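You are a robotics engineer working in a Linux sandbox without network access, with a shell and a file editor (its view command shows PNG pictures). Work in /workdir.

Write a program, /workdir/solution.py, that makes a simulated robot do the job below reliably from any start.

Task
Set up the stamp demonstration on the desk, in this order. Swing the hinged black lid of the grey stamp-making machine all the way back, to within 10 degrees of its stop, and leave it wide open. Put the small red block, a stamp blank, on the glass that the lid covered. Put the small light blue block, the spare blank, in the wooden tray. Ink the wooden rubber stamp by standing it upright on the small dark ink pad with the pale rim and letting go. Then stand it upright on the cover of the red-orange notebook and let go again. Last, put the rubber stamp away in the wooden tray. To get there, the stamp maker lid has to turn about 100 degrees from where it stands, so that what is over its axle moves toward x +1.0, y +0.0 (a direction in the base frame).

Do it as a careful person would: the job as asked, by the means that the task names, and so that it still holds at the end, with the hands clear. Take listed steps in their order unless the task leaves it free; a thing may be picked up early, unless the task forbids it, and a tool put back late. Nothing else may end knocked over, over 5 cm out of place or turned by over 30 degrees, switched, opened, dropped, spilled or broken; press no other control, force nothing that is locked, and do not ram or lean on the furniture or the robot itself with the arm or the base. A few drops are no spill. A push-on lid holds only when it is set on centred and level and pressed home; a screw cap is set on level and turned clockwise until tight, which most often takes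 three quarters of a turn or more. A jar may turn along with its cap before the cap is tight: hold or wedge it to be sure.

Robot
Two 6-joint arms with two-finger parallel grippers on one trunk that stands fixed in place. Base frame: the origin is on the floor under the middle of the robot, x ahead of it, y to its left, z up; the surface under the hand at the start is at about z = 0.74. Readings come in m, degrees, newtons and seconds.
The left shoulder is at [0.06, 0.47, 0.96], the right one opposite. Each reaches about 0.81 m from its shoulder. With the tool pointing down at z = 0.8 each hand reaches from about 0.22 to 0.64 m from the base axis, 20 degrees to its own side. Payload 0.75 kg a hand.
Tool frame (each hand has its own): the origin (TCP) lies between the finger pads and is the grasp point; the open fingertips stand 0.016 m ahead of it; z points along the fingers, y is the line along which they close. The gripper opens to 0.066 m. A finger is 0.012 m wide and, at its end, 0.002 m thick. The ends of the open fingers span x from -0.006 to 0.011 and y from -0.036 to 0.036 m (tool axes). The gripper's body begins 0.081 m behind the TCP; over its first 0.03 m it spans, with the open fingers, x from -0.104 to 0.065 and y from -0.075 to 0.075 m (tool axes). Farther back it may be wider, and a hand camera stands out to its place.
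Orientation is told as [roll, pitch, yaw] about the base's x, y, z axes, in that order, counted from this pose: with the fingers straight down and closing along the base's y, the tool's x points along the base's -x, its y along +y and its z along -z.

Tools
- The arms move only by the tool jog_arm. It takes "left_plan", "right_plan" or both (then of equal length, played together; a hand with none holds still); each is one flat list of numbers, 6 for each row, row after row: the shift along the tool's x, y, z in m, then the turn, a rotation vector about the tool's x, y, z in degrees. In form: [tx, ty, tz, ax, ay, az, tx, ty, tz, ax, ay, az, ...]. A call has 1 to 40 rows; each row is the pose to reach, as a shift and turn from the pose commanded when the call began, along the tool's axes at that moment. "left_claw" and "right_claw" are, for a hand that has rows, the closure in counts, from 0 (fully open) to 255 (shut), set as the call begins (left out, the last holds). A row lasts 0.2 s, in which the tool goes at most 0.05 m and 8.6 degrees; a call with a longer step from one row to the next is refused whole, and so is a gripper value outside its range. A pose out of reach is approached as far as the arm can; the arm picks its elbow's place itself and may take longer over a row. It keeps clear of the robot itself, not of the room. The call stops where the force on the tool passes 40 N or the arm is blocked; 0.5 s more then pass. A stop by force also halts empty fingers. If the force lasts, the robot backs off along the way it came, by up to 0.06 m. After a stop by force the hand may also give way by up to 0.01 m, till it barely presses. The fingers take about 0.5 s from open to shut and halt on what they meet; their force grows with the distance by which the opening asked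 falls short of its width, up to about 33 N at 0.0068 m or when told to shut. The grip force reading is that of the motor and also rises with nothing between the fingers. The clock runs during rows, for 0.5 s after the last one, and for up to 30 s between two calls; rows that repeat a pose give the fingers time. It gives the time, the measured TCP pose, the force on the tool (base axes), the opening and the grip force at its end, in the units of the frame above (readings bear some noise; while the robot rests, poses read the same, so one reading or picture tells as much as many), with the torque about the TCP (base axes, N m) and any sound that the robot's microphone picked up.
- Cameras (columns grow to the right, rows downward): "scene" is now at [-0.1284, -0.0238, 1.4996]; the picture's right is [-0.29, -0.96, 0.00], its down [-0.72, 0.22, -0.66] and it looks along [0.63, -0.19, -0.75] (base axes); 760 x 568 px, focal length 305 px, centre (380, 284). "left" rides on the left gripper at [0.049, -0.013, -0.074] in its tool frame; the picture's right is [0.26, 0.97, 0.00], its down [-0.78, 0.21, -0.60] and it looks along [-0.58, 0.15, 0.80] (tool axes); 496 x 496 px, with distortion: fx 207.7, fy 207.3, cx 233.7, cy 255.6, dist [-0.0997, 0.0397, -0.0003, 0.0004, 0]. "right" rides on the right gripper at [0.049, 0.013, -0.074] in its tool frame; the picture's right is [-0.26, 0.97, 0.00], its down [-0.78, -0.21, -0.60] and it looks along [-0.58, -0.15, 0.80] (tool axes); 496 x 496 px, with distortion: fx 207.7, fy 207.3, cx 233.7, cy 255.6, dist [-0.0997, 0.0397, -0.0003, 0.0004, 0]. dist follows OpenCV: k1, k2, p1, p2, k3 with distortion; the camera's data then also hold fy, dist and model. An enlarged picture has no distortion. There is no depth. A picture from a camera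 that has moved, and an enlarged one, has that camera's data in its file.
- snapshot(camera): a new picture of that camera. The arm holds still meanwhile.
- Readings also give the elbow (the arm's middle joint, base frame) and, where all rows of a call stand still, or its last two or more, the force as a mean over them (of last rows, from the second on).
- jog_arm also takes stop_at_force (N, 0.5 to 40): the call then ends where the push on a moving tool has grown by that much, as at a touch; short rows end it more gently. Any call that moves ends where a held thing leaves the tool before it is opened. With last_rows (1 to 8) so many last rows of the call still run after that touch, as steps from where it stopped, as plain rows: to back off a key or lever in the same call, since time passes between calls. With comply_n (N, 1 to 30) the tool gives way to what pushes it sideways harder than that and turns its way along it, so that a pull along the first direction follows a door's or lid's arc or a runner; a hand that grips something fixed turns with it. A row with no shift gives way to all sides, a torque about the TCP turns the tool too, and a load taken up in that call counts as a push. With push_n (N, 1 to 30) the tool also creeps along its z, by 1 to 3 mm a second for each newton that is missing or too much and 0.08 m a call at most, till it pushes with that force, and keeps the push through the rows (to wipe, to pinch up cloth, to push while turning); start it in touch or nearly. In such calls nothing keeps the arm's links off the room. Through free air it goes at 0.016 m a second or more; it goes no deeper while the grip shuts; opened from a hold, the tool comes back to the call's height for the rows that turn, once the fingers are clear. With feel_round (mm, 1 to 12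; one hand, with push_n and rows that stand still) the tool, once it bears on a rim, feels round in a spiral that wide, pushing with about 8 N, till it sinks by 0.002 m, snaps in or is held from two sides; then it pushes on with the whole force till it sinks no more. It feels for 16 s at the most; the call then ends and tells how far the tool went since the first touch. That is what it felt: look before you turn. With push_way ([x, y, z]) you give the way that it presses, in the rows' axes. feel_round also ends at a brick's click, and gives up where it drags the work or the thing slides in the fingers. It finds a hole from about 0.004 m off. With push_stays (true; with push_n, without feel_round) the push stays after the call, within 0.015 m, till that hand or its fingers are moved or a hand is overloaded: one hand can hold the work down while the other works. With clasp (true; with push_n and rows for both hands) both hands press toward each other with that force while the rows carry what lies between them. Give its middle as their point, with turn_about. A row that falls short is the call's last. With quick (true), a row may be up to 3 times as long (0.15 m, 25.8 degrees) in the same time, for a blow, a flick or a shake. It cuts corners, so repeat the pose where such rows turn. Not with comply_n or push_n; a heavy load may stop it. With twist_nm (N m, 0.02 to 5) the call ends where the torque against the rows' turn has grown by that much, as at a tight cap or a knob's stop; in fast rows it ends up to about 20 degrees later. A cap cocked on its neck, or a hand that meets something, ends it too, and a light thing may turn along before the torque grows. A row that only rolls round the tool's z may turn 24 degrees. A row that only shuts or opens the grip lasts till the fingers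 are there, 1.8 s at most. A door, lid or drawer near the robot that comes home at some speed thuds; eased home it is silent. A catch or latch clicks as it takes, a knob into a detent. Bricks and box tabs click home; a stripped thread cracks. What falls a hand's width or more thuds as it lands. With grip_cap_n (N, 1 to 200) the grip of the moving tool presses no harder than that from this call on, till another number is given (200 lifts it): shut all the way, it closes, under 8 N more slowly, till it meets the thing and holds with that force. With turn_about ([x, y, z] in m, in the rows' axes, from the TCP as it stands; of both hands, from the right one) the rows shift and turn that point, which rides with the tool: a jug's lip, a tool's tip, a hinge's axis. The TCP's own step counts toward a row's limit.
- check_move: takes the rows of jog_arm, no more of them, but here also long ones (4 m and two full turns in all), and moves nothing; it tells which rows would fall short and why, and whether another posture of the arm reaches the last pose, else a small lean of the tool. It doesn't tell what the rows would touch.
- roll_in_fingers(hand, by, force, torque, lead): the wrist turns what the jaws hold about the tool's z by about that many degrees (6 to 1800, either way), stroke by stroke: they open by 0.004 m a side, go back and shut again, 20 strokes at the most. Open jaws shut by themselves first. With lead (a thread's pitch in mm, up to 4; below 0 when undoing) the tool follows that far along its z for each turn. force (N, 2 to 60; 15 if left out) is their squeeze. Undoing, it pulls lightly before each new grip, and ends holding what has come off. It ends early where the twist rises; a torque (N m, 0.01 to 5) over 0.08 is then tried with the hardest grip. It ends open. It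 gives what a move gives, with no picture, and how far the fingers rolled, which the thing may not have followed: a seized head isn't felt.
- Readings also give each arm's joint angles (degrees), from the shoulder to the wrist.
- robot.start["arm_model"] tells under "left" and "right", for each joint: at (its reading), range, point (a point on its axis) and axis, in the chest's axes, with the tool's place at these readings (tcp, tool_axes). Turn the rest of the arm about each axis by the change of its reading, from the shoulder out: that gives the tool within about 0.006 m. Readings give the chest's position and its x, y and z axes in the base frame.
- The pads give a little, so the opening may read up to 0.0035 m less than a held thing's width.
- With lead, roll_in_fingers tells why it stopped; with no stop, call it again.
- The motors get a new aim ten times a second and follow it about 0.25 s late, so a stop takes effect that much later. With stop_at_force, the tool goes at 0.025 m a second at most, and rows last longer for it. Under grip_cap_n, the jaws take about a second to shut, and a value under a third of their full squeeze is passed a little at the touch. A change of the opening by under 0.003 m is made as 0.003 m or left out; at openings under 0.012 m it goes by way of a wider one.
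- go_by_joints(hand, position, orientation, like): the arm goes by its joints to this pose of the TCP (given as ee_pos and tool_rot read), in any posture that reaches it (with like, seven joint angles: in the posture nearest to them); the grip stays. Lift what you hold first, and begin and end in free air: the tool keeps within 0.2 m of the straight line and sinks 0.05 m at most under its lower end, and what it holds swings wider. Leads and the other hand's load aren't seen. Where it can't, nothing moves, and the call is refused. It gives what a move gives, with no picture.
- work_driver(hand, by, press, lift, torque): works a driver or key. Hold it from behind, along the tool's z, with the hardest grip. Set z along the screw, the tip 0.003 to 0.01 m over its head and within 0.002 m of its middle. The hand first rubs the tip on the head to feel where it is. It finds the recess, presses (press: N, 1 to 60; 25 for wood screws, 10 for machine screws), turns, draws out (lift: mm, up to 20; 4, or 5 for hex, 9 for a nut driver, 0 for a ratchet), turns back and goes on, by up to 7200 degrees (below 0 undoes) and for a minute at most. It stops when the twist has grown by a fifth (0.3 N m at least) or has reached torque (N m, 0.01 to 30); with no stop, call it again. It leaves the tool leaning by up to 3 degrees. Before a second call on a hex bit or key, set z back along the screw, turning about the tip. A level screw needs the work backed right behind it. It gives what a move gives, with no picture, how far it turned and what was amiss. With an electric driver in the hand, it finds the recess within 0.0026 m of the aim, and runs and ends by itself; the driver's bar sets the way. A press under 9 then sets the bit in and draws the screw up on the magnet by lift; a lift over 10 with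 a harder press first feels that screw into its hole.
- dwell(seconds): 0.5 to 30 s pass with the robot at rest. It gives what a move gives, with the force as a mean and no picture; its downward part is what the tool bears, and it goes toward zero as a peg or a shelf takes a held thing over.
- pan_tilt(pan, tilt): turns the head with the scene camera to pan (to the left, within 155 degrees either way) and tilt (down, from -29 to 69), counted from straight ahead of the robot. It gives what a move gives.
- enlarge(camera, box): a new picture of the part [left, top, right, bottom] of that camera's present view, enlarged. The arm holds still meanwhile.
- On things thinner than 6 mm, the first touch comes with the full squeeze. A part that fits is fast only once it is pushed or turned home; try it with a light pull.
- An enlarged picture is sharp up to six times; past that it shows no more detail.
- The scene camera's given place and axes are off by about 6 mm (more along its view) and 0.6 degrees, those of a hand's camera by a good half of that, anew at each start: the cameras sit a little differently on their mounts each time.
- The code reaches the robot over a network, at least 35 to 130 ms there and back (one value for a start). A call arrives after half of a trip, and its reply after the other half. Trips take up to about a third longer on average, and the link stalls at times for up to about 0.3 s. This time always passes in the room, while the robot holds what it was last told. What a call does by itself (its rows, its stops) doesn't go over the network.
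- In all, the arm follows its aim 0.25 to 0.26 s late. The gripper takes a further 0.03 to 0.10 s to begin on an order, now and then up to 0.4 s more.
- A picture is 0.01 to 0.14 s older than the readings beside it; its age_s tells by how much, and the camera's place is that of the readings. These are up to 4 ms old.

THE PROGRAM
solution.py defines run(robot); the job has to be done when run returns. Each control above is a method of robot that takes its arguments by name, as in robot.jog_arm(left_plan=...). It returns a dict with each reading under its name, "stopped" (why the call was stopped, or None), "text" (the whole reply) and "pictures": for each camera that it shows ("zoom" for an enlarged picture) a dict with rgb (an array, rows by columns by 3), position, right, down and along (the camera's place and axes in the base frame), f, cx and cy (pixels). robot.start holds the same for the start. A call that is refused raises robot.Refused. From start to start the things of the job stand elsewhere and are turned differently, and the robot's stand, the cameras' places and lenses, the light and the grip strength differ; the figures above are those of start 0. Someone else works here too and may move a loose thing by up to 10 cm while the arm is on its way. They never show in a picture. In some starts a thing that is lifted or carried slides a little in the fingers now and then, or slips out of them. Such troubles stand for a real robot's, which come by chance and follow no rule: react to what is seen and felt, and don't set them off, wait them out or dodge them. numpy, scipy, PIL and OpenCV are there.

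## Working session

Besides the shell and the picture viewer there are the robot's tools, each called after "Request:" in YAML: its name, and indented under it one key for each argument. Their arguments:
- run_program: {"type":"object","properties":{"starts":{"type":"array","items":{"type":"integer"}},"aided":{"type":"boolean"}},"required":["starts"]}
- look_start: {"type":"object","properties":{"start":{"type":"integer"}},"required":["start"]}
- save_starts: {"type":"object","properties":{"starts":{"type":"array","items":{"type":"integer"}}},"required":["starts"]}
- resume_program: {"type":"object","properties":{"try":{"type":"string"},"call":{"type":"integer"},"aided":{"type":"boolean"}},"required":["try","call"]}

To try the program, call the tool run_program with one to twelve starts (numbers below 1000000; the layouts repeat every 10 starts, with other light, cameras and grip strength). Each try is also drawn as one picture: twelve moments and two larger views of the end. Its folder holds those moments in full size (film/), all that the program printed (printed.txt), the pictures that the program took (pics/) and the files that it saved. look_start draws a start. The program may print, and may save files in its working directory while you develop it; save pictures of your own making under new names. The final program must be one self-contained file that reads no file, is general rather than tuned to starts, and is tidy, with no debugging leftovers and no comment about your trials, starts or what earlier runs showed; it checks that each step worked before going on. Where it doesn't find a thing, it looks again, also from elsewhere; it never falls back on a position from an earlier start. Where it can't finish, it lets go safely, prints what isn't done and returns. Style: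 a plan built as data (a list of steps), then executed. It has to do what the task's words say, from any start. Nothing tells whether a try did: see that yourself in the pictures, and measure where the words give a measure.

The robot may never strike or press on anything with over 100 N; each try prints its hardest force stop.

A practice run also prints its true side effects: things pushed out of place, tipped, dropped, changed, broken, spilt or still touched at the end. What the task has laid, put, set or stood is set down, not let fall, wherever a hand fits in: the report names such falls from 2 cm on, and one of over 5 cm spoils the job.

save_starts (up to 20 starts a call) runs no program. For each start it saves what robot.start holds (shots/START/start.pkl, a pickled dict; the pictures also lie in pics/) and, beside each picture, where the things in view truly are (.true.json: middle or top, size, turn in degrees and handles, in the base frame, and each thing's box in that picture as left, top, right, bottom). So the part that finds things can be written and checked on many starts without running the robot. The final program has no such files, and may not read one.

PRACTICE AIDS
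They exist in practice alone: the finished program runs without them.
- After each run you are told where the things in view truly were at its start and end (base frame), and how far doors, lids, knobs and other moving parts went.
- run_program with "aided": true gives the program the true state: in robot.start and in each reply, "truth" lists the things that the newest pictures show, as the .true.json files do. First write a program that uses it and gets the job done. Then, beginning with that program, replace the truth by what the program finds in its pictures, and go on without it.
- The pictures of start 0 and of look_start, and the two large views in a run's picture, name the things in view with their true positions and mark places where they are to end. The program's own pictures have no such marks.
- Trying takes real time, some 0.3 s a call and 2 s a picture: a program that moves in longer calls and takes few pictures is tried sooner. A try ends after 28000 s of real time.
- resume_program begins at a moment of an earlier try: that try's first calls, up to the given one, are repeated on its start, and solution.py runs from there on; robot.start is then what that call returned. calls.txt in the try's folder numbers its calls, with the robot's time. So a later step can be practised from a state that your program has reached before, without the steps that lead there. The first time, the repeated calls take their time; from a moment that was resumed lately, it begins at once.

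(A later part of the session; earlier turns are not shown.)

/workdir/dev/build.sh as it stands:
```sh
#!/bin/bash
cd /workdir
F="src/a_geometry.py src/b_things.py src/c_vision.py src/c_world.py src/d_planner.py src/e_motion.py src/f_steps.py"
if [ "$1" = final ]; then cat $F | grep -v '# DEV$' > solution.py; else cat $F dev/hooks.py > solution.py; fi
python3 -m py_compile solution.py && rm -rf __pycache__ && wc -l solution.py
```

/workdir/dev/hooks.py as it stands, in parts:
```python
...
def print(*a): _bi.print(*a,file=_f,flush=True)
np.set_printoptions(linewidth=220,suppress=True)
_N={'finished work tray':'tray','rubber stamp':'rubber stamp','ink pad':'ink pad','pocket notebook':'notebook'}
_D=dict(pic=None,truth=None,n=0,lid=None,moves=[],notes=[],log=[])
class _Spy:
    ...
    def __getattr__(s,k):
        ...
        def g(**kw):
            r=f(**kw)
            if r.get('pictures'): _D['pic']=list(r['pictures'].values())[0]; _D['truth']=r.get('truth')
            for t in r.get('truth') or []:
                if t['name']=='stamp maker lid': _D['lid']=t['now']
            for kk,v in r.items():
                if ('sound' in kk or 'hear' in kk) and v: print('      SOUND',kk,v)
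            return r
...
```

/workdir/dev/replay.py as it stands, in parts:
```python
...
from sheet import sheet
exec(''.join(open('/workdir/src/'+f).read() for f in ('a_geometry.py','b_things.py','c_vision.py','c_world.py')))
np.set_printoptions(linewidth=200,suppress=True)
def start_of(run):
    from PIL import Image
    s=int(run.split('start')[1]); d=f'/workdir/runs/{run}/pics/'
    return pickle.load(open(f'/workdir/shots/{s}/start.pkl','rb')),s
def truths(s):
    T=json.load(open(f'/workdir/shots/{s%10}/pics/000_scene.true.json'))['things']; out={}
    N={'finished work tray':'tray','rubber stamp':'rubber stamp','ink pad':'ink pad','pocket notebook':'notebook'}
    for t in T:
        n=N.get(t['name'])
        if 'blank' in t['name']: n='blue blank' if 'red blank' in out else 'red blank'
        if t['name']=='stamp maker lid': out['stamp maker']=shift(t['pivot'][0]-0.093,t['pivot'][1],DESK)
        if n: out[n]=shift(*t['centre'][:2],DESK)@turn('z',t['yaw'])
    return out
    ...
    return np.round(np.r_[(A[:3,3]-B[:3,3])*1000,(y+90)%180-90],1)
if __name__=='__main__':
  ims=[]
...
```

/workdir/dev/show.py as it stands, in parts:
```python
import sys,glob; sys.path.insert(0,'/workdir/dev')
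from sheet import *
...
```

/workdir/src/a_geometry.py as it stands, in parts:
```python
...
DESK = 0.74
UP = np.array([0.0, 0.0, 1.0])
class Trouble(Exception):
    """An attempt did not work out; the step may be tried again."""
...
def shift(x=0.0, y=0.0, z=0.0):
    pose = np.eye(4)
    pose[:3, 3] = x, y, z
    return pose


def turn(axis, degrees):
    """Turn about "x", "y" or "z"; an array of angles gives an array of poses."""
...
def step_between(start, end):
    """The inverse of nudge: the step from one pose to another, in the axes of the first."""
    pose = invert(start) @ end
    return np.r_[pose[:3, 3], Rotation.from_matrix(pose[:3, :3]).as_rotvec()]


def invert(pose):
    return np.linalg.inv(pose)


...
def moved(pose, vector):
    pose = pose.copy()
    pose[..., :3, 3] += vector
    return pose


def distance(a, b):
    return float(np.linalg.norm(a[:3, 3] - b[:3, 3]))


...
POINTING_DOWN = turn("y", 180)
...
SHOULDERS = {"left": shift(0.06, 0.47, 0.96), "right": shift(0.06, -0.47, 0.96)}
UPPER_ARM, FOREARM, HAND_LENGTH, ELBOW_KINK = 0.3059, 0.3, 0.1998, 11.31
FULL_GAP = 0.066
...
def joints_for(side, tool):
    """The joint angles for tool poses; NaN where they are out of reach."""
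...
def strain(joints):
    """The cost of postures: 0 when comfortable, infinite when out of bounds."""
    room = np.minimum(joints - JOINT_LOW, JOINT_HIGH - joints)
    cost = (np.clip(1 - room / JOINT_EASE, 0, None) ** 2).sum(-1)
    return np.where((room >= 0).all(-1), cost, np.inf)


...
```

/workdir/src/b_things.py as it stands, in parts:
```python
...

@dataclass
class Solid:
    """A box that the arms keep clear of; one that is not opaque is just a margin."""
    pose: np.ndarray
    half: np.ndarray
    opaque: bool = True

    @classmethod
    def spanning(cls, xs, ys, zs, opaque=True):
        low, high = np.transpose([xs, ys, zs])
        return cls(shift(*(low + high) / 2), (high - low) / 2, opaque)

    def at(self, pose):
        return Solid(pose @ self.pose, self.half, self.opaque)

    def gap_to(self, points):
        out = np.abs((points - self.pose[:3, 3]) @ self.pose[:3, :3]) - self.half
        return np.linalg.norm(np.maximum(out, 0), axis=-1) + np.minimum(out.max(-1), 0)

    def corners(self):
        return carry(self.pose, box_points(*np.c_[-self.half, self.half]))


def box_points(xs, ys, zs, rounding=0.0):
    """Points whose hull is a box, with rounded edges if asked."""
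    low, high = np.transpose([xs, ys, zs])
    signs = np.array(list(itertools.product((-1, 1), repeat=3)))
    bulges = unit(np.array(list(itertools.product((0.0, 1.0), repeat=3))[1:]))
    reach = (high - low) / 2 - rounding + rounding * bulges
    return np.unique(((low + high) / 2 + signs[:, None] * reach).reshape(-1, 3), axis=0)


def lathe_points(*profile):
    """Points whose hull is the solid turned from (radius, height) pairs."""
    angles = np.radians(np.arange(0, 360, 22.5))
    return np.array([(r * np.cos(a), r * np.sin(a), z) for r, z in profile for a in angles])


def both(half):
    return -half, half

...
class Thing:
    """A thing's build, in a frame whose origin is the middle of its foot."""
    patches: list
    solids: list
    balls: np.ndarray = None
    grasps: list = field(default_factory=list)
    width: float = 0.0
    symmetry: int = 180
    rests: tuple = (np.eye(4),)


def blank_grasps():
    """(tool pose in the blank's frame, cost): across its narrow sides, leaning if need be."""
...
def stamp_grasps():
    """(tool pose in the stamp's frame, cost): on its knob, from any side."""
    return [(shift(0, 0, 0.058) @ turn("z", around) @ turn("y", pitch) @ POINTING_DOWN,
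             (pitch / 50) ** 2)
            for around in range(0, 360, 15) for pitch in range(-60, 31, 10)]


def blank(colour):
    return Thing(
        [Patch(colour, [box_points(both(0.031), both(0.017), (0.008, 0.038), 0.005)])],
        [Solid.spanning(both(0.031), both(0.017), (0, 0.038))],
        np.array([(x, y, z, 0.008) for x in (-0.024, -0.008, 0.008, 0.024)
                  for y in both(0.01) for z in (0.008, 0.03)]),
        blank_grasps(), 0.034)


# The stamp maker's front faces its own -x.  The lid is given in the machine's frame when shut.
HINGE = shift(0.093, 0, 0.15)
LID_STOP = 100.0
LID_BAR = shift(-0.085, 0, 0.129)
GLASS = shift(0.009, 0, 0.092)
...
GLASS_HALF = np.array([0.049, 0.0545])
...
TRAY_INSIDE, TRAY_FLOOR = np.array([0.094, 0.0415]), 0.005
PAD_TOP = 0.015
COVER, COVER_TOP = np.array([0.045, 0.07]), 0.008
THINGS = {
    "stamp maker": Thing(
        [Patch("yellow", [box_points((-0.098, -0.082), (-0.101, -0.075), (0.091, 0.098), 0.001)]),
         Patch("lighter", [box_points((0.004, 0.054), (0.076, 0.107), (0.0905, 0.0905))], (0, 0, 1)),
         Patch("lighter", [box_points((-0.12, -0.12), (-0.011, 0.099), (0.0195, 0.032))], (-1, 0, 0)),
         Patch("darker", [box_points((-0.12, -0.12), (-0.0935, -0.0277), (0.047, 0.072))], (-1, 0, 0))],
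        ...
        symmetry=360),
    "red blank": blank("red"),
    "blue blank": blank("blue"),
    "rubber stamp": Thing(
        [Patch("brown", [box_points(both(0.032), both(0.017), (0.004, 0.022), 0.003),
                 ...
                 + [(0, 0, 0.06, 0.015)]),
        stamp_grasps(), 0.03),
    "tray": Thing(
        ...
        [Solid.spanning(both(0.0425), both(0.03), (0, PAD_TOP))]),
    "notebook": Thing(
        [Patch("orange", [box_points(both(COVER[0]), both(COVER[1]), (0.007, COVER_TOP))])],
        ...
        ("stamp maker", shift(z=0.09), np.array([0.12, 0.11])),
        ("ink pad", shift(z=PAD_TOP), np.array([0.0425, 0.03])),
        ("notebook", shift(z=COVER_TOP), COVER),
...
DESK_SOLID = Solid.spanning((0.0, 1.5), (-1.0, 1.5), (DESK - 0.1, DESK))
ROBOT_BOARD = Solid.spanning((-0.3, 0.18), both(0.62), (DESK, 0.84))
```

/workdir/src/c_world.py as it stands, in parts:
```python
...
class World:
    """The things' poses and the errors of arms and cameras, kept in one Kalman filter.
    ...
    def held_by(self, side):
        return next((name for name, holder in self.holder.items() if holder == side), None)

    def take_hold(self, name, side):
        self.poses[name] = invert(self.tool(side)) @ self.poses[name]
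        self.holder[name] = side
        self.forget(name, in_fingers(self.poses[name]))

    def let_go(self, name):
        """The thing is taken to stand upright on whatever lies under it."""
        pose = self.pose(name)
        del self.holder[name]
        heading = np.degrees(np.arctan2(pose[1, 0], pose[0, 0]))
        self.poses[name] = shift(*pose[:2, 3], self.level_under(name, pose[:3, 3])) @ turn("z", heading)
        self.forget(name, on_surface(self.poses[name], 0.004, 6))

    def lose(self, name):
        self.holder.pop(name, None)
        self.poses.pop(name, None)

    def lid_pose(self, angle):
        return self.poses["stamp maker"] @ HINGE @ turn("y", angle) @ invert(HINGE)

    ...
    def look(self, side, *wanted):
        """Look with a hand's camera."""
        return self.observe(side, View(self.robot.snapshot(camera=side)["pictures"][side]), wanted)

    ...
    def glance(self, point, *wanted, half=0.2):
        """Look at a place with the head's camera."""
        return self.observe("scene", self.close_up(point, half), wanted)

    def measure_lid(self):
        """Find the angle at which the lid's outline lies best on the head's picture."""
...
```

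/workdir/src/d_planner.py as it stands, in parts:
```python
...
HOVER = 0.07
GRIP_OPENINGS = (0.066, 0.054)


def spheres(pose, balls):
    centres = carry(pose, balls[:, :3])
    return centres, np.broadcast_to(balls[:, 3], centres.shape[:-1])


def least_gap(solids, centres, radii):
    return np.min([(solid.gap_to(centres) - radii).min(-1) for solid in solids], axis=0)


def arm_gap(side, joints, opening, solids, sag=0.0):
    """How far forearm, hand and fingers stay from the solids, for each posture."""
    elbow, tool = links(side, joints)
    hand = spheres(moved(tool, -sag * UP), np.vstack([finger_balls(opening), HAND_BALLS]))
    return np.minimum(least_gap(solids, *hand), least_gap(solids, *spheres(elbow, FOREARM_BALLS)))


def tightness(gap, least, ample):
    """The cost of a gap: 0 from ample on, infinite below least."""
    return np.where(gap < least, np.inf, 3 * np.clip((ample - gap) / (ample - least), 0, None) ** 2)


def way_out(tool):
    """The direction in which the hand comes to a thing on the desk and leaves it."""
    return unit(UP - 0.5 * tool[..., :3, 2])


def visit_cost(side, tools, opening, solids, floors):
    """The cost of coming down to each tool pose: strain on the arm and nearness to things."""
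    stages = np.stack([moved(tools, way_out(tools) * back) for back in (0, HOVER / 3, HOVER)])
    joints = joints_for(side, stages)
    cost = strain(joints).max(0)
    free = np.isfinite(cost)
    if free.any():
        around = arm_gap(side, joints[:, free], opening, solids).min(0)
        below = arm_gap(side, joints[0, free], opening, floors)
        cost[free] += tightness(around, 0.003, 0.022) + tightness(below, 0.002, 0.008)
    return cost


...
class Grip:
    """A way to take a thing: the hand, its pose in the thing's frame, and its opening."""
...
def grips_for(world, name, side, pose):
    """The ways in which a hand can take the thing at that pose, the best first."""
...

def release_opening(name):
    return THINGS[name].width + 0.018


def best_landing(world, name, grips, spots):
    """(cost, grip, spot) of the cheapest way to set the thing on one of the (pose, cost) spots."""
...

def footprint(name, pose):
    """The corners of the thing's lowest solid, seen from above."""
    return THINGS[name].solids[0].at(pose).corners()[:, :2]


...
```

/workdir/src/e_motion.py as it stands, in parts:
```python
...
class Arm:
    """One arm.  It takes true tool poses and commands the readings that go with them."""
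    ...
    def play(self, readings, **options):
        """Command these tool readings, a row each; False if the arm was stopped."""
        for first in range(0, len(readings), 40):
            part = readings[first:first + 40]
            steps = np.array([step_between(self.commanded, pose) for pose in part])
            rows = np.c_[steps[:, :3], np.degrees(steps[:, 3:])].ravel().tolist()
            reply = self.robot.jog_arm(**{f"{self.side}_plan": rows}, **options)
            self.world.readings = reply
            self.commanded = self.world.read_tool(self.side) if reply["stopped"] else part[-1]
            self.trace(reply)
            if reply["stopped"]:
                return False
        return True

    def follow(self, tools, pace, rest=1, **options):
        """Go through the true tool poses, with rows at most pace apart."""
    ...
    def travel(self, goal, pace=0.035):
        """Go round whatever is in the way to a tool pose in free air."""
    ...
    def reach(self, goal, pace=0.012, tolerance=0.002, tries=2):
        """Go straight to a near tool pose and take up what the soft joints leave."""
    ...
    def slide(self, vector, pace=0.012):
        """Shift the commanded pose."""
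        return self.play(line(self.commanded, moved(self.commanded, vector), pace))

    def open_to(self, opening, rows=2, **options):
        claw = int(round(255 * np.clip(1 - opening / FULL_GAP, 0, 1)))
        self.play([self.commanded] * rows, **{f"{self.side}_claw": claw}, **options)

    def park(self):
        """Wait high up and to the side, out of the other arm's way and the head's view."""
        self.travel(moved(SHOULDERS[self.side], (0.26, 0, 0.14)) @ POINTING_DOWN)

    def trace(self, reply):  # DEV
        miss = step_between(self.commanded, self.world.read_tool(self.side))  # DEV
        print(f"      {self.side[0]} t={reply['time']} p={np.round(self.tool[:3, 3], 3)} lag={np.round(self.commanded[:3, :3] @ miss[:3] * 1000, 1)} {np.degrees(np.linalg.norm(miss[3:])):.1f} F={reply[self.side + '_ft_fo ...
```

```bash
cd /workdir; python3 - <<'EOF'
def sub(f,a,b,n=1):
    s=open(f).read(); assert s.count(a)>=1,(f,a); open(f,'w').write(s.replace(a,b) if n==0 else s.replace(a,b,n))
P='src/d_planner.py'
s=open(P).read(); s=s[:s.index('def footprint(')]
s+='''@dataclass
class Site:
    """A level rectangle on a support, with the offsets from its middle at which a thing may go."""
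    label: str
    support: str
    top: np.ndarray
    half: np.ndarray
    offsets: list
    ample: float

    def frame(self, world):
        return world.pose(self.support) @ self.top

    def margin(self, name, pose):
        """How far a thing stays inside the rectangle; its pose is in the rectangle's frame."""
        return (self.half - np.abs(THINGS[name].solids[0].at(pose).corners()[:, :2])).min()

    def spots(self, world, name):
        """(pose, cost) for standing the thing here; the middle is liked best."""
        spots = []
        for (x, y), angle in itertools.product(self.offsets, range(0, 360, 10)):
            pose = shift(x, y) @ turn("z", angle)
            cost = tightness(self.margin(name, pose), 0.005, self.ample) + np.hypot(x, y) / 0.1
            if np.isfinite(cost):
                spots.append((self.frame(world) @ pose, float(cost)))
        return spaced(world, name, spots, 0.008, 0.03, beside=self.support)

    def bears(self, world, name):
        """Whether the thing stands upright here."""
        pose = invert(self.frame(world)) @ world.pose(name)
        return self.margin(name, pose) > -0.003 and abs(pose[2, 3]) < 0.004 and pose[2, 2] > 0.99


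def spaced(world, name, spots, least, ample, beside=None):
    """The spots, priced by their nearness to other things."""
    solids = [ROBOT_BOARD] + world.solids(name, beside)
    gaps = least_gap(solids, *spheres(np.array([pose for pose, _ in spots]), THINGS[name].balls))
    return [(pose, cost + extra) for (pose, cost), extra in zip(spots, tightness(gaps, least, ample))
            if np.isfinite(extra)]


def stretch(side, pose):
    """A rough cost for how far an arm has to reach for a thing at that pose."""
    far = np.linalg.norm(SHOULDERS[side][:2, 3] - pose[:2, 3])
    return (max(far - 0.52, 0) / 0.07) ** 2


def nearer_hand(pose):
    return "left" if pose[1, 3] > 0 else "right"


def relay_spots(world, name, side):
    """Free spots on the desk from which the given hand can take the thing over."""
    places = [shift(x, y, DESK) for x in np.arange(0.26, 0.43, 0.025) for y in np.arange(-0.3, 0.301, 0.025)]
    spots = [(place @ turn("z", angle), stretch(side, place) + (max(0.29 - place[0, 3], 0) / 0.04) ** 2)
             for place in places if stretch(side, place) < 6 and stretch(OTHER[side], place) < 12
             for angle in range(0, 360, 30)]
    return spaced(world, name, spots, 0.015, 0.05)


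def bar_tool(world, side, angle, pitch, swing):
    """The tool's pose on the lid's bar, with one finger over the bar and one under it."""
    roll = -90 if side == "right" else 90
    tool = world.pose("stamp maker") @ turn("y", 90 + pitch) @ turn("z", roll) @ turn("y", -swing)
    tool[..., :3, 3] = (world.lid_pose(angle) @ LID_BAR)[..., :3, 3]
    return tool @ shift(z=-0.002)


def lid_swing(world):
    """(hand, tool poses) for taking the lid by its bar from where it stands to its stop."""
    angles = np.linspace(world.lid, LID_STOP + 1, 35)
    solids = [DESK_SOLID, ROBOT_BOARD] + world.solids("lid")
    best = (np.inf, None, None)
    for side, *ends in itertools.product(SHOULDERS, (15, 22, 30), (0, 12, 24), (0, 8, 16, 24), (10, 20, 30)):
        pitch, swing = np.linspace(ends[:2], ends[2:], len(angles)).T
        tools = bar_tool(world, side, angles, pitch, swing)
        joints = joints_for(side, np.vstack([tools[:1] @ shift(z=-BAR_HOVER), tools[::2]]))
        cost = strain(joints).max() + (np.array(ends) - (20, 0, 15, 10)) ** 2 @ np.full(4, 1 / 35**2)
        if cost < best[0]:
            cost += tightness(arm_gap(side, joints, BAR_OPENING, solids).min(), 0.003, 0.022)
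            best = min(best, (cost, side, tools), key=lambda option: option[0])
    if best[1] is None:
        raise Trouble("no arm reaches the lid's bar")
    return best[1:]
'''
s=s.replace('''GRIP_OPENINGS = (0.066, 0.054)
''','''GRIP_OPENINGS = (0.066, 0.054)
BAR_HOVER, BAR_OPENING = 0.05, 0.036
''')
s=s.replace('''def release_opening(name):
    return THINGS[name].width + 0.018


''','').replace('release_opening(name)','THINGS[name].release')
s=s.replace('''def visit_cost(''','''def backed(tool, length):
    return moved(tool, way_out(tool) * length)


def visit_cost(''').replace('moved(tools, way_out(tools) * back)','backed(tools, back)')
open(P,'w').write(s)
B='src/b_things.py'
sub(B,'''    width: float = 0.0
''','''    width: float = 0.0
    release: float = 0.0
''')
sub(B,'blank_grasps(), 0.034)','blank_grasps(), width=0.034, release=0.052)')
sub(B,'stamp_grasps(), 0.03)','stamp_grasps(), width=0.03, release=FULL_GAP)')
sub('src/a_geometry.py','''UPPER_ARM,''','''OTHER = {"left": "right", "right": "left"}
UPPER_ARM,''')
E='src/e_motion.py'
s=open(E).read(); s=s[:s.index("\n    def trace(self")]
s=s.replace("self.trace(reply)\n","self.trace(reply, part)  # DEV\n")
s=s.replace('''        self.travel(moved(SHOULDERS[self.side], (0.26, 0, 0.14)) @ POINTING_DOWN)
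''','''        rest = moved(SHOULDERS[self.side], (0.26, 0, 0.14)) @ POINTING_DOWN
        if distance(self.tool, rest) > 0.1:
            self.travel(rest)
''')
open(E,'w').write(s)
EOF
cat > src/f_steps.py <<'EOF'


# ----------------------------------------------------------------------------- working

DESK_PARTS = [(0.47, -0.3, 0.76), (0.44, 0.08, 0.76)]
DESK_CORNERS = [(x, y, 0.76) for x in (0.33, 0.63) for y in (-0.36, -0.05, 0.26)]
# (hand, x, y, z, pitch, spin) from which a hand's camera overlooks a part of the desk
LOOKOUTS = [("left", 0.36, 0.1, 0.96, 0, 0), ("right", 0.33, -0.1, 0.96, 0, -30),
            ("right", 0.44, -0.33, 0.97, 0, 0), ("right", 0.3, -0.3, 0.95, 0, 0),
            ("right", 0.62, -0.38, 0.95, 25, 0), ("left", 0.3, 0.27, 0.95, 0, 0),
            ("left", 0.33, -0.02, 0.95, 15, -20), ("left", 0.52, 0.2, 0.96, 20, 0)]


def lookout_pose(side, x, y, z, pitch, spin):
    heading = np.degrees(np.arctan2(y - SHOULDERS[side][1, 3], x - SHOULDERS[side][0, 3]))
    return shift(x, y, z) @ turn("z", heading + spin) @ turn("y", -pitch) @ POINTING_DOWN


def has_moved(before, now):
    step = step_between(before, now)
    return np.linalg.norm(step[:3]) > 0.02 or np.linalg.norm(step[3:]) > np.radians(15)


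class Worker:
    """The robot's skills: finding, picking up and setting down things, and opening the lid."""

    def __init__(self, robot):
        self.world = World(robot)
        self.arms = {side: Arm(robot, self.world, side) for side in SHOULDERS}

    def use(self, side):
        self.arms[OTHER[side]].park()
        return self.arms[side]

    def park(self):
        for arm in self.arms.values():
            arm.park()

    def back_off(self):
        """After trouble, take the hands up from whatever they are near."""
        for arm in self.arms.values():
            solids = [DESK_SOLID] + self.world.solids(self.world.held_by(arm.side))
            if arm_gap(arm.side, joints_for(arm.side, arm.tool), arm.gap, solids) < 0.025:
                arm.slide(way_out(arm.tool) * HOVER)

    # finding

    def look_from(self, lookout, *wanted):
        arm = self.use(lookout[0])
        arm.travel(lookout_pose(*lookout))
        return self.world.look(arm.side, *wanted)

    def survey(self):
        """Find the things, and look at them with each hand, which calibrates its arm."""
        self.park()
        for part in DESK_PARTS:
            self.world.glance(part)
        self.find("stamp maker")
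        for lookout in LOOKOUTS[:3]:
            self.look_from(lookout)

    def searches(self, name):
        """Look for a thing from one place after the other; yields what each look found."""
        world = self.world
        if name in world.poses:
            place = world.pose(name)[:3, 3]
            yield world.glance(place, name)
            self.park()
            yield world.glance(place, name)
            for lookout in sorted(LOOKOUTS, key=lambda row: np.linalg.norm(row[1:4] - place))[:2]:
                yield self.look_from(lookout, name)
            if name != "stamp maker":
                world.lose(name)
        self.park()
        for corner in DESK_CORNERS:
            yield world.glance(corner, name)
        for lookout in LOOKOUTS:
            yield self.look_from(lookout, name)

    def find(self, name):
        if not any(found.get(name) for found in self.searches(name)):
            raise Trouble(f"the {name} is not to be seen")

    def sees(self, arm, name):
        """Whether the hand's camera or else the head's shows the thing; None if neither can tell."""
        found = self.world.look(arm.side, name).get(name)
        return found or self.world.glance(self.world.pose(name)[:3, 3], name).get(name) or found

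    # the lid

    def open_lid(self):
        world = self.world
        side, tools = lid_swing(world)
        arm = self.use(side)
        arm.open_to(BAR_OPENING)
        arm.travel(moved(tools[0] @ shift(z=-BAR_HOVER), 0.015 * UP))
        world.look(side)
        tools = lid_swing(world)[1]
        arm.reach(tools[0] @ shift(z=-0.03), tries=0)
        world.look(side)
        tools = lid_swing(world)[1]
        if arm.reach(tools[0]):
            arm.open_to(0, grip_cap_n=15)
            if 0.005 < arm.gap < 0.016:
                arm.follow(list(tools[1:]), 0.012)
                world.lid = LID_STOP - 2
        world.look(side)  # DEV
        arm.open_to(0.026, grip_cap_n=200)
        world.look(side)  # DEV
        for _ in range(2):
            arm.slide(-0.03 * arm.tool[:3, 2] + 0.007 * UP)
            world.look(side)  # DEV
        arm.park()

    # picking up

    def pick(self, name, grip):
        world, arm, planned = self.world, self.use(grip.side), self.world.pose(name)
        arm.open_to(grip.opening)
        arm.travel(backed(planned @ grip.grasp, HOVER))
        for height in (HOVER / 3, 0, 0):
            if not self.sees(arm, name) or has_moved(planned, world.pose(name)):
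                raise Trouble(f"the {name} is no longer where it was")
            goal = backed(world.pose(name) @ grip.grasp, height)
            if distance(arm.tool, goal) > 0.0025 and not arm.reach(goal, tries=0 if height else 2):
                raise Trouble(f"the hand met something on its way to the {name}")
        arm.open_to(0)
        if abs(arm.gap - THINGS[name].width) > 0.007:
            arm.open_to(grip.opening)
            raise Trouble(f"the fingers did not get a good hold of the {name}")
        world.take_hold(name, arm.side)
        world.look(arm.side, name)  # DEV
        arm.slide(way_out(arm.tool) * HOVER)
        self.check_hold(arm, name)

    def check_hold(self, arm, name, *wanted):
        """Make sure that the hand still has the thing, and see how it sits in the fingers."""
        if arm.gap < 0.008:
            self.world.lose(name)
            self.world.look(arm.side, name)
            raise Trouble(f"the {name} slipped out of the fingers")
        return self.world.look(arm.side, name, *wanted)

    # setting down

    def place(self, name, spot, support=None):
        """Stand the held thing on a spot, which lies on the support or else on the desk."""
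        world, arm = self.world, self.arms[self.world.holder[name]]
        wanted = [support] if support else []

        def base():
            return world.pose(support) if support else np.eye(4)

        def goal():
            return base() @ on_base @ invert(world.poses[name])

        on_base = invert(base()) @ spot
        planned = goal()
        arm.travel(backed(planned, 0.05), 0.025)
        for height in (0.015, 0.004):
            found = self.check_hold(arm, name, *wanted)
            if support and not found.get(support):
                world.glance(base()[:3, 3], support)
            if has_moved(planned, goal()):
                raise Trouble(f"the {name} or its place has shifted")
            arm.reach(moved(goal(), height * UP), 0.008, tries=1)
        for _ in range(4):
            before = arm.tool[2, 3]
            arm.slide(-0.003 * UP)
            print("      down", round((before - arm.tool[2, 3]) * 1000, 1), "left", round((arm.tool[2, 3] - goal()[2, 3]) * 1000, 1))  # DEV
        self.check_hold(arm, name)
        world.let_go(name)
        arm.open_to(THINGS[name].release, rows=4)
        arm.slide(way_out(arm.tool) * (HOVER + 0.01))
        if not self.sees(arm, name):
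            self.find(name)


# ----------------------------------------------------------------------------- the steps

class OpenLid:
    title = "swing the stamp maker's lid all the way back"
    lasting = True

    def advance(self, worker):
        worker.open_lid()

    def is_done(self, worker):
        return worker.world.measure_lid() >= LID_STOP - 6


@dataclass
class Put:
    """Stand a thing on a site.  Where no one arm reaches both, it changes hands by way of the desk."""
    name: str
    site: Site
    lasting: bool = True
    next_site: Site = None
    bearable: float = 4.5

    @property
    def title(self):
        return f"put the {self.name} {self.site.label}"

    def spots(self, world):
        spots = self.site.spots(world, self.name)
        if self.next_site and self.next_site.support in world.poses:
            side = nearer_hand(self.next_site.frame(world))
            costs = np.array([stretch(side, pose) for pose, _ in spots])
            spots = [(pose, cost + extra) for (pose, cost), extra in zip(spots, costs - costs.min())]
        return spots

    def way(self, world, grips):
        """(grip, spot, its support) for the next move, from lists of grips, one for each hand."""
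        spots = self.spots(world)
        direct = min((best_landing(world, self.name, own[:150], spots) for own in grips), key=lambda way: way[0])
        taker = nearer_hand(self.site.frame(world))
        relay = (np.inf,)
        if direct[0] > self.bearable:
            givers = [own for own in grips if own and own[0].side != taker] or grips
            relay = best_landing(world, self.name, givers[0][:100], relay_spots(world, self.name, taker))
        print("   way", self.name, "direct", direct[0], direct[1] and direct[1].side, "relay", relay[0], [own[0].cost if own else None for own in grips])  # DEV
        if np.isinf(min(direct[0], relay[0])):
            raise Trouble(f"no arm can take the {self.name} there")
        if direct[0] <= relay[0] + self.bearable:
            return direct[1], direct[2], self.site.support
        return relay[1], relay[2], None

    def advance(self, worker):
        world = worker.world
        if self.name not in world.holder:
            worker.find(self.site.support)
            worker.find(self.name)
            grips = [grips_for(world, self.name, side, world.pose(self.name)) for side in SHOULDERS]
            worker.pick(self.name, self.way(world, grips)[0])
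        held = Grip(world.holder[self.name], invert(world.poses[self.name]), 0, 0)
        worker.place(self.name, *self.way(world, [[held]])[1:])

    def is_done(self, worker):
        return self.name not in worker.world.holder and self.site.bears(worker.world, self.name)


ON_GLASS = Site("on the glass", "stamp maker", GLASS, GLASS_HALF, [(0, 0)], 0.018)
ON_PAD = Site("on the ink pad", "ink pad", shift(z=PAD_TOP), PAD, [(0, 0)], 0.0105)
ON_COVER = Site("on the notebook", "notebook", shift(z=COVER_TOP), COVER,
                list(itertools.product((-0.012, 0, 0.012), (-0.036, -0.018, 0, 0.018, 0.036))), 0.014)
IN_TRAY = Site("in the tray", "tray", shift(z=TRAY_FLOOR), TRAY_INSIDE,
               [(x, 0) for x in np.arange(-0.05, 0.051, 0.01)], 0.018)
IN_TRAY_END = Site("in the tray", "tray", shift(z=TRAY_FLOOR), TRAY_INSIDE,
                   [(x, 0) for x in (-0.05, -0.04, 0.04, 0.05)], 0.018)

PLAN = [
    OpenLid(),
    Put("red blank", ON_GLASS),
    Put("blue blank", IN_TRAY_END),
    Put("rubber stamp", ON_PAD, lasting=False),
    Put("rubber stamp", ON_COVER, lasting=False, next_site=IN_TRAY, bearable=9),
    Put("rubber stamp", IN_TRAY, bearable=9),
]
TRIES = 10


def carry_out(step, worker, failures):
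    """Work on a step until it is seen to be done; False if that does not come about."""
    for _ in range(TRIES):
        try:
            step.advance(worker)
            if step.is_done(worker):
                return True
        except failures as trouble:
            print(f"{step.title}: {trouble}")
            worker.back_off()
    return False


def run(robot):
    worker, failures = Worker(robot), (Trouble, robot.Refused)
    worker.survey()
    for step in PLAN:
        if not carry_out(step, worker, failures):
            print("not done:", step.title)
            break
        print("done:", step.title)
    worker.park()
    worker.world.measure_lid()
EOF
sed -i 's/^PAD_TOP = 0.015/PAD, PAD_TOP = np.array([0.0425, 0.03]), 0.015/; s/("ink pad", shift(z=PAD_TOP), np.array(\[0.0425, 0.03\]))/("ink pad", shift(z=PAD_TOP), PAD)/' src/b_things.py
dev/build.sh
cat > dev/fake.py <<'EOF'
import pickle, json, sys, time; sys.path.insert(0,'/workdir/dev')
exec(''.join(open('/workdir/src/'+f).read() for f in ('a_geometry.py','b_things.py','c_vision.py','c_world.py','d_planner.py','e_motion.py','f_steps.py')).replace('print("   way"','(lambda *a:0)("'))
def truths(s):
    T=json.load(open(f'/workdir/shots/{s%10}/pics/000_scene.true.json'))['things']; out={}
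    N={'finished work tray':'tray','rubber stamp':'rubber stamp','ink pad':'ink pad','pocket notebook':'notebook'}
    for t in T:
        n=N.get(t['name'])
        if 'blank' in t['name']: n='blue blank' if 'red blank' in out else 'red blank'
        if t['name']=='stamp maker lid': out['stamp maker']=shift(t['pivot'][0]-0.093,t['pivot'][1],DESK)
        if n: out[n]=shift(*t['centre'][:2],DESK)@turn('z',t['yaw'])
    return out
if __name__=='__main__':
 for s in map(int,sys.argv[1:]):
  st=pickle.load(open(f'/workdir/shots/{s}/start.pkl','rb'))
  w=World(type('R',(),{'start':st})); w.poses=truths(s); print('==',s,{k[:4]:np.round(v[:2,3],2).tolist() for k,v in w.poses.items()})
  if len(w.poses)<7: print('missing'); continue
  t0=time.time(); side,T=lid_swing(w); print('  lid',side,np.round(joints_for(side,T[[0,17,-1]])).tolist(),'%.1fs'%(time.time()-t0)); w.lid=98
  for step in PLAN[1:]:
    name=step.name
    for hop in range(3):
        t0=time.time()
        grips=[grips_for(w,name,s,w.pose(name)) for s in SHOULDERS]
        try: grip,spot,sup=step.way(w,grips)
        except Trouble as e: print('  TROUBLE',e); break
        T=w.pose(name)@grip.grasp; T2=spot@grip.grasp
        c=best_landing(w,name,[grip],[(spot,0)])[0]
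        print('  ',name[:6],grip.side,sup or 'RELAY','grip',round(grip.cost,1),'land',round(c-grip.cost,1),grip.opening,'tilt',round(np.degrees(np.arccos(-T[2,2]))),'lean',round(np.degrees(np.arcsin(T[2,1]))),np.round(spot[:2,3],2),'%.1fs'%(time.time()-t0))
        w.poses[name]=spot
        if sup: break
EOF
python3 dev/fake.py 0 1 2 3 4 5 6 7 8 9
```

```text
1540 solution.pyTraceback (most recent call last):
  File "/workdir/dev/fake.py", line 2, in <module>
    exec(''.join(open('/workdir/src/'+f).read() for f in ('a_geometry.py','b_things.py','c_vision.py','c_world.py','d_planner.py','e_motion.py','f_steps.py')).replace('print("   way"','(lambda *a:0)("'))
    ~~~~^^^^^^^^^^^^^^^^^^^^^^^^^^^^^^^^^^^^^^^^^^^^^^^^^^^^^^^^^^^^^^^^^^^^^^^^^^^^^^^^^^^^^^^^^^^^^^^^^^^^^^^^^^^^^^^^^^^^^^^^^^^^^^^^^^^^^^^^^^^^^^^^^^^^^^^^^^^^^^^^^^^^^^^^^^^^^^^^^^^^^^^^^^^^^^^^^^^
  File "<string>", line 1406
    (lambda *a:0)(", self.name, "direct", direct[0], direct[1] and direct[1].side, "relay", relay[0], [own[0].cost if own else None for own in grips])  # DEV
                                                                                         ^
SyntaxError: unterminated string literal (detected at line 1406)
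```

```bash
cd /workdir; python3 - <<'EOF'
s=open('dev/fake.py').read()
s=s.replace('''.replace('print("   way"','(lambda *a:0)("'))''','''.replace('print("   way"','(lambda *a:0)(0'))''')
open('dev/fake.py','w').write(s)
EOF
python3 dev/fake.py 0 1 2 3 4 5 6 7 8 9; wc -l src/*
```

```text
== 0 {'stam': [0.57, -0.13], 'red ': [0.46, -0.31], 'blue': [0.64, -0.31], 'tray': [0.53, 0.14], 'rubb': [0.38, -0.4], 'ink ': [0.31, -0.01], 'note': [0.28, -0.22]}
  lid right [[54.0, 32.0, 103.0, -91.0, 44.0, 35.0], [48.0, 20.0, 92.0, -75.0, 38.0, 6.0], [35.0, 38.0, 54.0, -45.0, 32.0, -35.0]] 0.1s
   red bl right stamp maker grip 2.2 land 0.0 0.054 tilt 20 lean 0 [ 0.58 -0.13] 0.1s
   blue b right RELAY grip 0.2 land 0.1 0.066 tilt 30 lean 0 [0.29 0.13] 0.2s
   blue b left tray grip 0.0 land 0.1 0.066 tilt 0 lean 0 [0.5  0.12] 0.3s
   rubber right ink pad grip 0.0 land 0.0 0.066 tilt 0 lean 0 [ 0.31 -0.01] 0.1s
   rubber right notebook grip 0.0 land 0.0 0.066 tilt 0 lean 0 [ 0.28 -0.19] 0.3s
   rubber left tray grip 0.9 land 0.0 0.066 tilt 40 lean 0 [0.57 0.16] 0.2s
== 1 {'stam': [0.52, -0.08], 'red ': [0.39, -0.25], 'blue': [0.56, -0.24], 'tray': [0.54, 0.14], 'rubb': [0.3, -0.28], 'ink ': [0.24, 0.23], 'note': [0.3, -0.11]}
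  lid right [[64.0, 37.0, 100.0, -93.0, 57.0, 43.0], [58.0, 23.0, 94.0, -87.0, 49.0, 21.0], [43.0, 35.0, 64.0, -75.0, 33.0, -4.0]] 0.1s
   red bl right stamp maker grip 1.5 land 0.0 0.066 tilt 41 lean 8 [ 0.53 -0.08] 0.2s
   blue b right RELAY grip 0.1 land 0.0 0.066 tilt 20 lean 0 [0.29 0.05] 0.2s
   blue b left tray grip 0.0 land 0.1 0.066 tilt 0 lean 0 [0.5  0.14] 0.3s
   rubber right RELAY grip 0.0 land 0.0 0.066 tilt 0 lean 0 [0.29 0.05] 0.2s
   rubber left ink pad grip 0.0 land 0.0 0.066 tilt 0 lean 0 [0.24 0.23] 0.2s
   rubber left notebook grip 0.2 land 0.0 0.066 tilt 20 lean 0 [ 0.3  -0.09] 0.2s
   rubber left tray grip 0.2 land 0.0 0.066 tilt 20 lean 0 [0.58 0.13] 0.2s
== 2 {'stam': [0.57, -0.08], 'red ': [0.6, -0.25], 'blue': [0.7, -0.33], 'tray': [0.52, 0.15], 'rubb': [0.42, -0.27], 'ink ': [0.35, 0.03], 'note': [0.26, -0.13]}
  lid right [[59.0, 40.0, 93.0, -94.0, 53.0, 39.0], [53.0, 28.0, 86.0, -86.0, 44.0, 16.0], [40.0, 45.0, 46.0, -62.0, 32.0, -21.0]] 0.1s
   red bl right stamp maker grip 0.9 land 0.0 0.066 tilt 30 lean 0 [ 0.58 -0.08] 0.1s
   blue b right RELAY grip 2.0 land 0.6 0.066 tilt 41 lean 8 [0.29 0.15] 0.2s
   blue b left tray grip 0.0 land 0.3 0.066 tilt 0 lean 0 [0.49 0.13] 0.3s
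   rubber right ink pad grip 0.0 land 0.0 0.066 tilt 10 lean 0 [0.35 0.03] 0.1s
   rubber right notebook grip 0.0 land 0.0 0.066 tilt 10 lean 0 [ 0.24 -0.11] 0.3s
   rubber left tray grip 0.5 land 0.0 0.066 tilt 30 lean 0 [0.55 0.17] 0.2s
== 3 {'stam': [0.52, -0.08], 'red ': [0.46, -0.32], 'blue': [0.62, -0.32], 'tray': [0.56, 0.21], 'rubb': [0.39, -0.35], 'ink ': [0.22, 0.07], 'note': [0.23, -0.15]}
  lid right [[64.0, 37.0, 100.0, -93.0, 57.0, 43.0], [58.0, 23.0, 94.0, -87.0, 49.0, 21.0], [43.0, 35.0, 64.0, -75.0, 33.0, -4.0]] 0.1s
   red bl right stamp maker grip 2.5 land 0.0 0.054 tilt 20 lean 0 [ 0.53 -0.08] 0.2s
   blue b right RELAY grip 0.0 land 0.0 0.066 tilt 10 lean 0 [0.31 0.  ] 0.2s
   blue b left tray grip 0.0 land 0.1 0.066 tilt 0 lean 0 [0.56 0.25] 0.3s
   rubber right ink pad grip 0.0 land 0.1 0.066 tilt 10 lean 0 [0.22 0.07] 0.1s
   rubber right notebook grip 0.2 land 0.0 0.066 tilt 10 lean 0 [ 0.23 -0.13] 0.3s
   rubber left tray grip 1.4 land 0.0 0.066 tilt 40 lean 0 [0.56 0.17] 0.2s
== 4 {'stam': [0.57, -0.13], 'red ': [0.52, -0.43], 'blue': [0.65, -0.36], 'tray': [0.57, 0.14], 'rubb': [0.42, -0.45], 'ink ': [0.34, -0.05], 'note': [0.29, -0.19]}
  lid right [[54.0, 32.0, 103.0, -91.0, 44.0, 35.0], [48.0, 20.0, 92.0, -75.0, 38.0, 6.0], [35.0, 38.0, 54.0, -45.0, 32.0, -35.0]] 0.1s
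   red bl right stamp maker grip 0.1 land 0.0 0.066 tilt 20 lean 0 [ 0.58 -0.13] 0.1s
   blue b right RELAY grip 0.9 land 0.0 0.066 tilt 20 lean 0 [0.29 0.05] 0.2s
   blue b left tray grip 0.0 land 0.1 0.066 tilt 10 lean 0 [0.53 0.14] 0.3s
   rubber right ink pad grip 0.0 land 0.0 0.066 tilt 0 lean 0 [ 0.34 -0.05] 0.1s
   rubber right notebook grip 0.0 land 0.0 0.066 tilt 0 lean 0 [ 0.3  -0.17] 0.3s
   rubber left tray grip 0.8 land 0.0 0.066 tilt 40 lean 0 [0.61 0.15] 0.2s
== 5 {'stam': [0.57, -0.08], 'red ': [0.63, -0.29], 'blue': [0.67, -0.37], 'tray': [0.52, 0.13], 'rubb': [0.43, -0.34], 'ink ': [0.23, 0.09], 'note': [0.34, -0.09]}
  lid right [[59.0, 40.0, 93.0, -94.0, 53.0, 39.0], [53.0, 28.0, 86.0, -86.0, 44.0, 16.0], [40.0, 45.0, 46.0, -62.0, 32.0, -21.0]] 0.1s
   red bl right stamp maker grip 0.8 land 0.0 0.066 tilt 30 lean 0 [ 0.58 -0.08] 0.1s
   blue b right RELAY grip 0.3 land 0.0 0.066 tilt 30 lean 0 [0.34 0.08] 0.2s
   blue b left tray grip 0.0 land 0.1 0.066 tilt 0 lean 0 [0.48 0.12] 0.3s
   rubber right ink pad grip 0.0 land 0.2 0.066 tilt 0 lean 0 [0.23 0.09] 0.1s
   rubber left notebook grip 0.2 land 0.0 0.066 tilt 20 lean 0 [ 0.34 -0.07] 0.3s
   rubber left tray grip 0.2 land 0.0 0.066 tilt 20 lean 0 [0.55 0.14] 0.2s
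== 6 {'stam': [0.57, -0.13], 'red ': [0.45, -0.46], 'blue': [0.64, -0.46], 'tray': [0.53, 0.19], 'rubb': [0.43, -0.33], 'ink ': [0.38, -0.05], 'note': [0.27, -0.27]}
  lid right [[54.0, 32.0, 103.0, -91.0, 44.0, 35.0], [48.0, 20.0, 92.0, -75.0, 38.0, 6.0], [35.0, 38.0, 54.0, -45.0, 32.0, -35.0]] 0.1s
   red bl right stamp maker grip 0.1 land 0.0 0.066 tilt 20 lean 0 [ 0.58 -0.13] 0.2s
   blue b right RELAY grip 0.1 land 0.0 0.066 tilt 10 lean 0 [0.31 0.05] 0.3s
   blue b left tray grip 0.0 land 0.1 0.066 tilt 0 lean 0 [0.49 0.19] 0.3s
   rubber right ink pad grip 0.0 land 0.0 0.066 tilt 0 lean 0 [ 0.38 -0.05] 0.1s
   rubber right notebook grip 0.0 land 0.0 0.066 tilt 0 lean 0 [ 0.29 -0.25] 0.2s
   rubber right RELAY grip 0.0 land 0.0 0.066 tilt 0 lean 0 [0.29 0.03] 0.3s
   rubber left tray grip 0.0 land 0.0 0.066 tilt 10 lean 0 [0.57 0.19] 0.2s
== 7 {'stam': [0.57, -0.13], 'red ': [0.48, -0.44], 'blue': [0.49, -0.3], 'tray': [0.5, 0.12], 'rubb': [0.36, -0.37], 'ink ': [0.25, 0.14], 'note': [0.28, -0.21]}
  lid right [[54.0, 32.0, 103.0, -91.0, 44.0, 35.0], [48.0, 20.0, 92.0, -75.0, 38.0, 6.0], [35.0, 38.0, 54.0, -45.0, 32.0, -35.0]] 0.1s
   red bl right stamp maker grip 0.1 land 0.0 0.066 tilt 20 lean 0 [ 0.58 -0.13] 0.2s
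   blue b right RELAY grip 0.6 land 0.0 0.066 tilt 20 lean 0 [0.34 0.03] 0.3s
   blue b left tray grip 0.0 land 0.1 0.066 tilt 0 lean 0 [0.47 0.13] 0.3s
   rubber right ink pad grip 0.4 land 0.0 0.066 tilt 30 lean 0 [0.25 0.14] 0.1s
   rubber right notebook grip 0.4 land 0.0 0.066 tilt 30 lean 0 [ 0.26 -0.2 ] 0.3s
   rubber left tray grip 1.1 land 0.1 0.066 tilt 40 lean 0 [0.54 0.1 ] 0.2s
== 8 {'stam': [0.57, -0.13], 'red ': [0.48, -0.29], 'blue': [0.62, -0.46], 'tray': [0.52, 0.12], 'rubb': [0.38, -0.34], 'ink ': [0.28, 0.08], 'note': [0.34, -0.18]}
  lid right [[54.0, 32.0, 103.0, -91.0, 44.0, 35.0], [48.0, 20.0, 92.0, -75.0, 38.0, 6.0], [35.0, 38.0, 54.0, -45.0, 32.0, -35.0]] 0.1s
   red bl right stamp maker grip 1.6 land 0.0 0.066 tilt 40 lean 0 [ 0.58 -0.13] 0.2s
   blue b right RELAY grip 0.0 land 0.0 0.066 tilt 10 lean 0 [ 0.29 -0.02] 0.2s
   blue b left tray grip 0.0 land 0.1 0.066 tilt 0 lean 0 [0.48 0.12] 0.3s
   rubber right ink pad grip 0.0 land 0.0 0.066 tilt 10 lean 0 [0.28 0.08] 0.1s
   rubber right notebook grip 0.0 land 0.0 0.066 tilt 10 lean 0 [ 0.32 -0.16] 0.3s
   rubber left tray grip 0.8 land 0.0 0.066 tilt 40 lean 0 [0.56 0.12] 0.2s
== 9 {'stam': [0.52, -0.08], 'red ': [0.48, -0.24], 'blue': [0.71, -0.3], 'tray': [0.51, 0.16], 'rubb': [0.4, -0.28], 'ink ': [0.32, 0.16], 'note': [0.28, -0.11]}
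  lid right [[64.0, 37.0, 100.0, -93.0, 57.0, 43.0], [58.0, 23.0, 94.0, -87.0, 49.0, 21.0], [43.0, 35.0, 64.0, -75.0, 33.0, -4.0]] 0.1s
   red bl right stamp maker grip 2.4 land 0.0 0.066 tilt 31 lean -8 [ 0.53 -0.08] 0.1s
   blue b right RELAY grip 2.2 land 0.1 0.066 tilt 41 lean 8 [0.29 0.05] 0.1s
   blue b left tray grip 0.0 land 0.1 0.066 tilt 0 lean 0 [0.51 0.2 ] 0.3s
   rubber right ink pad grip 0.6 land 0.1 0.066 tilt 40 lean 0 [0.32 0.16] 0.1s
   rubber left notebook grip 0.0 land 0.0 0.066 tilt 10 lean 0 [ 0.28 -0.08] 0.3s
   rubber left tray grip 0.0 land 0.0 0.066 tilt 10 lean 0 [0.52 0.12] 0.2s
  147 src/a_geometry.py
  152 src/b_things.py
  262 src/c_vision.py
  328 src/c_world.py
  212 src/d_planner.py
   83 src/e_motion.py
  285 src/f_steps.py
 1469 total
```

Request:
run_program:
  starts: [0,1]
  aided: true

```text
start 0: the program ran to its end; ended at 341 s after 242 calls; force stops 0; side effects: none; picture: runs/006_start0/film.png
truly, at the start (base frame, m): stamp maker lid middle [0.571, -0.13, 0.872], turned to -0.0 degrees (shut 0.0, open 100.0); self-inking stamp blank middle [0.465, -0.306, 0.759], turned 7.0 degrees; self-inking stamp blank middle [0.641, -0.313, 0.759], turned 49.0 degrees; finished work tray middle [0.531, 0.137, 0.752], turned -152.0 degrees; rubber stamp middle [0.375, -0.398, 0.777], turned -167.0 degrees; ink pad middle [0.31, -0.011, 0.747], turned 114.0 degrees; pocket notebook middle [0.276, -0.224, 0.744], turned -179.0 degrees; flash key of the stamp maker middle [0.48, -0.218, 0.835], slid to -0.0 (shut 0.0, open 0.004); order clipboard middle [0.39, 0.39, 0.744], turned -90.0 degrees
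truly, at the end (base frame, m): stamp maker lid middle [0.653, -0.13, 0.983], turned to 94.6 degrees (shut 0.0, open 100.0); self-inking stamp blank middle [0.581, -0.132, 0.851], turned 176.0 degrees; stamp maker glass top [0.58, -0.13, 0.832], turned -90.0 degrees; self-inking stamp blank middle [0.497, 0.119, 0.764], turned 118.0 degrees; finished work tray middle [0.533, 0.136, 0.752], turned -152.0 degrees; rubber stamp middle [0.569, 0.155, 0.782], turned -162.0 degrees; ink pad middle [0.311, -0.01, 0.747], turned 115.0 degrees; pocket notebook middle [0.277, -0.223, 0.744], turned -179.0 degrees; order clipboard middle [0.39, 0.39, 0.744], turned -90.0 degrees; flash key of the stamp maker middle [0.48, -0.218, 0.835], slid to -0.0 (shut 0.0, open 0.004); invitation sample album middle [0.402, 0.765, 0.762], turned -98.0 degrees
truly, parts that move: stamp maker lid turns from 0 (shut) to 100 (open) degrees: -0 at the start, -0 to 99.5 on the way, 94.6 at the end; flash key of the stamp maker slides from 0 (shut) to 4 (open) mm: -0 at the start, -0 to -0 on the way, -0 at the end; stamp maker power switch turns from -25 (shut) to 25 (open) degrees: -25 at the start, -25 to -25 on the way, -25 at the end
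looks 87 real 423s
done: swing the stamp maker's lid all the way back
done: put the red blank on the glass
done: put the blue blank in the tray
done: put the rubber stamp on the ink pad
done: put the rubber stamp on the notebook
done: put the rubber stamp in the tray

start 1: the program ran to its end; ended at 320 s after 199 calls; force stops 1, the hardest at 40 N; side effects: none; picture: runs/006_start1/film.png
truly, at the start (base frame, m): stamp maker lid middle [0.521, -0.08, 0.872], turned to -0.0 degrees (shut 0.0, open 100.0); self-inking stamp blank middle [0.387, -0.251, 0.759], turned 168.0 degrees; self-inking stamp blank middle [0.562, -0.242, 0.759], turned -77.0 degrees; finished work tray middle [0.537, 0.138, 0.752], turned 175.0 degrees; rubber stamp middle [0.304, -0.282, 0.777], turned -23.0 degrees; ink pad middle [0.235, 0.229, 0.747], turned -15.0 degrees; pocket notebook middle [0.301, -0.114, 0.744], turned -31.0 degrees; flash key of the stamp maker middle [0.43, -0.168, 0.835], slid to -0.0 (shut 0.0, open 0.004); stamp maker power switch middle [0.54, 0.012, 0.85], turned to -25.0 degrees (shut -25.0, open 25.0)
truly, at the end (base frame, m): stamp maker lid middle [0.597, -0.08, 0.982], turned to 91.0 degrees (shut 0.0, open 100.0); self-inking stamp blank middle [0.387, -0.251, 0.759], turned 168.0 degrees; stamp maker glass top [0.53, -0.08, 0.832], turned -90.0 degrees; self-inking stamp blank middle [0.562, -0.242, 0.759], turned -77.0 degrees; finished work tray middle [0.537, 0.138, 0.752], turned 175.0 degrees; rubber stamp middle [0.304, -0.282, 0.777], turned -23.0 degrees; ink pad middle [0.235, 0.229, 0.747], turned -15.0 degrees; pocket notebook middle [0.301, -0.114, 0.744], turned -31.0 degrees; order clipboard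 middle [0.34, 0.44, 0.744], turned -90.0 degrees; flash key of the stamp maker middle [0.43, -0.168, 0.835], slid to -0.0 (shut 0.0, open 0.004)
truly, parts that move: stamp maker lid turns from 0 (shut) to 100 (open) degrees: -0 at the start, -0 to 100 on the way, 91 at the end; flash key of the stamp maker slides from 0 (shut) to 4 (open) mm: -0 at the start, -0 to -0 on the way, -0 at the end; stamp maker power switch turns from -25 (shut) to 25 (open) degrees: -25 at the start, -25 to -25 on the way, -25 at the end
looks 76 real 363s
swing the stamp maker's lid all the way back: the right arm was stopped on its way
not done: swing the stamp maker's lid all the way back
```

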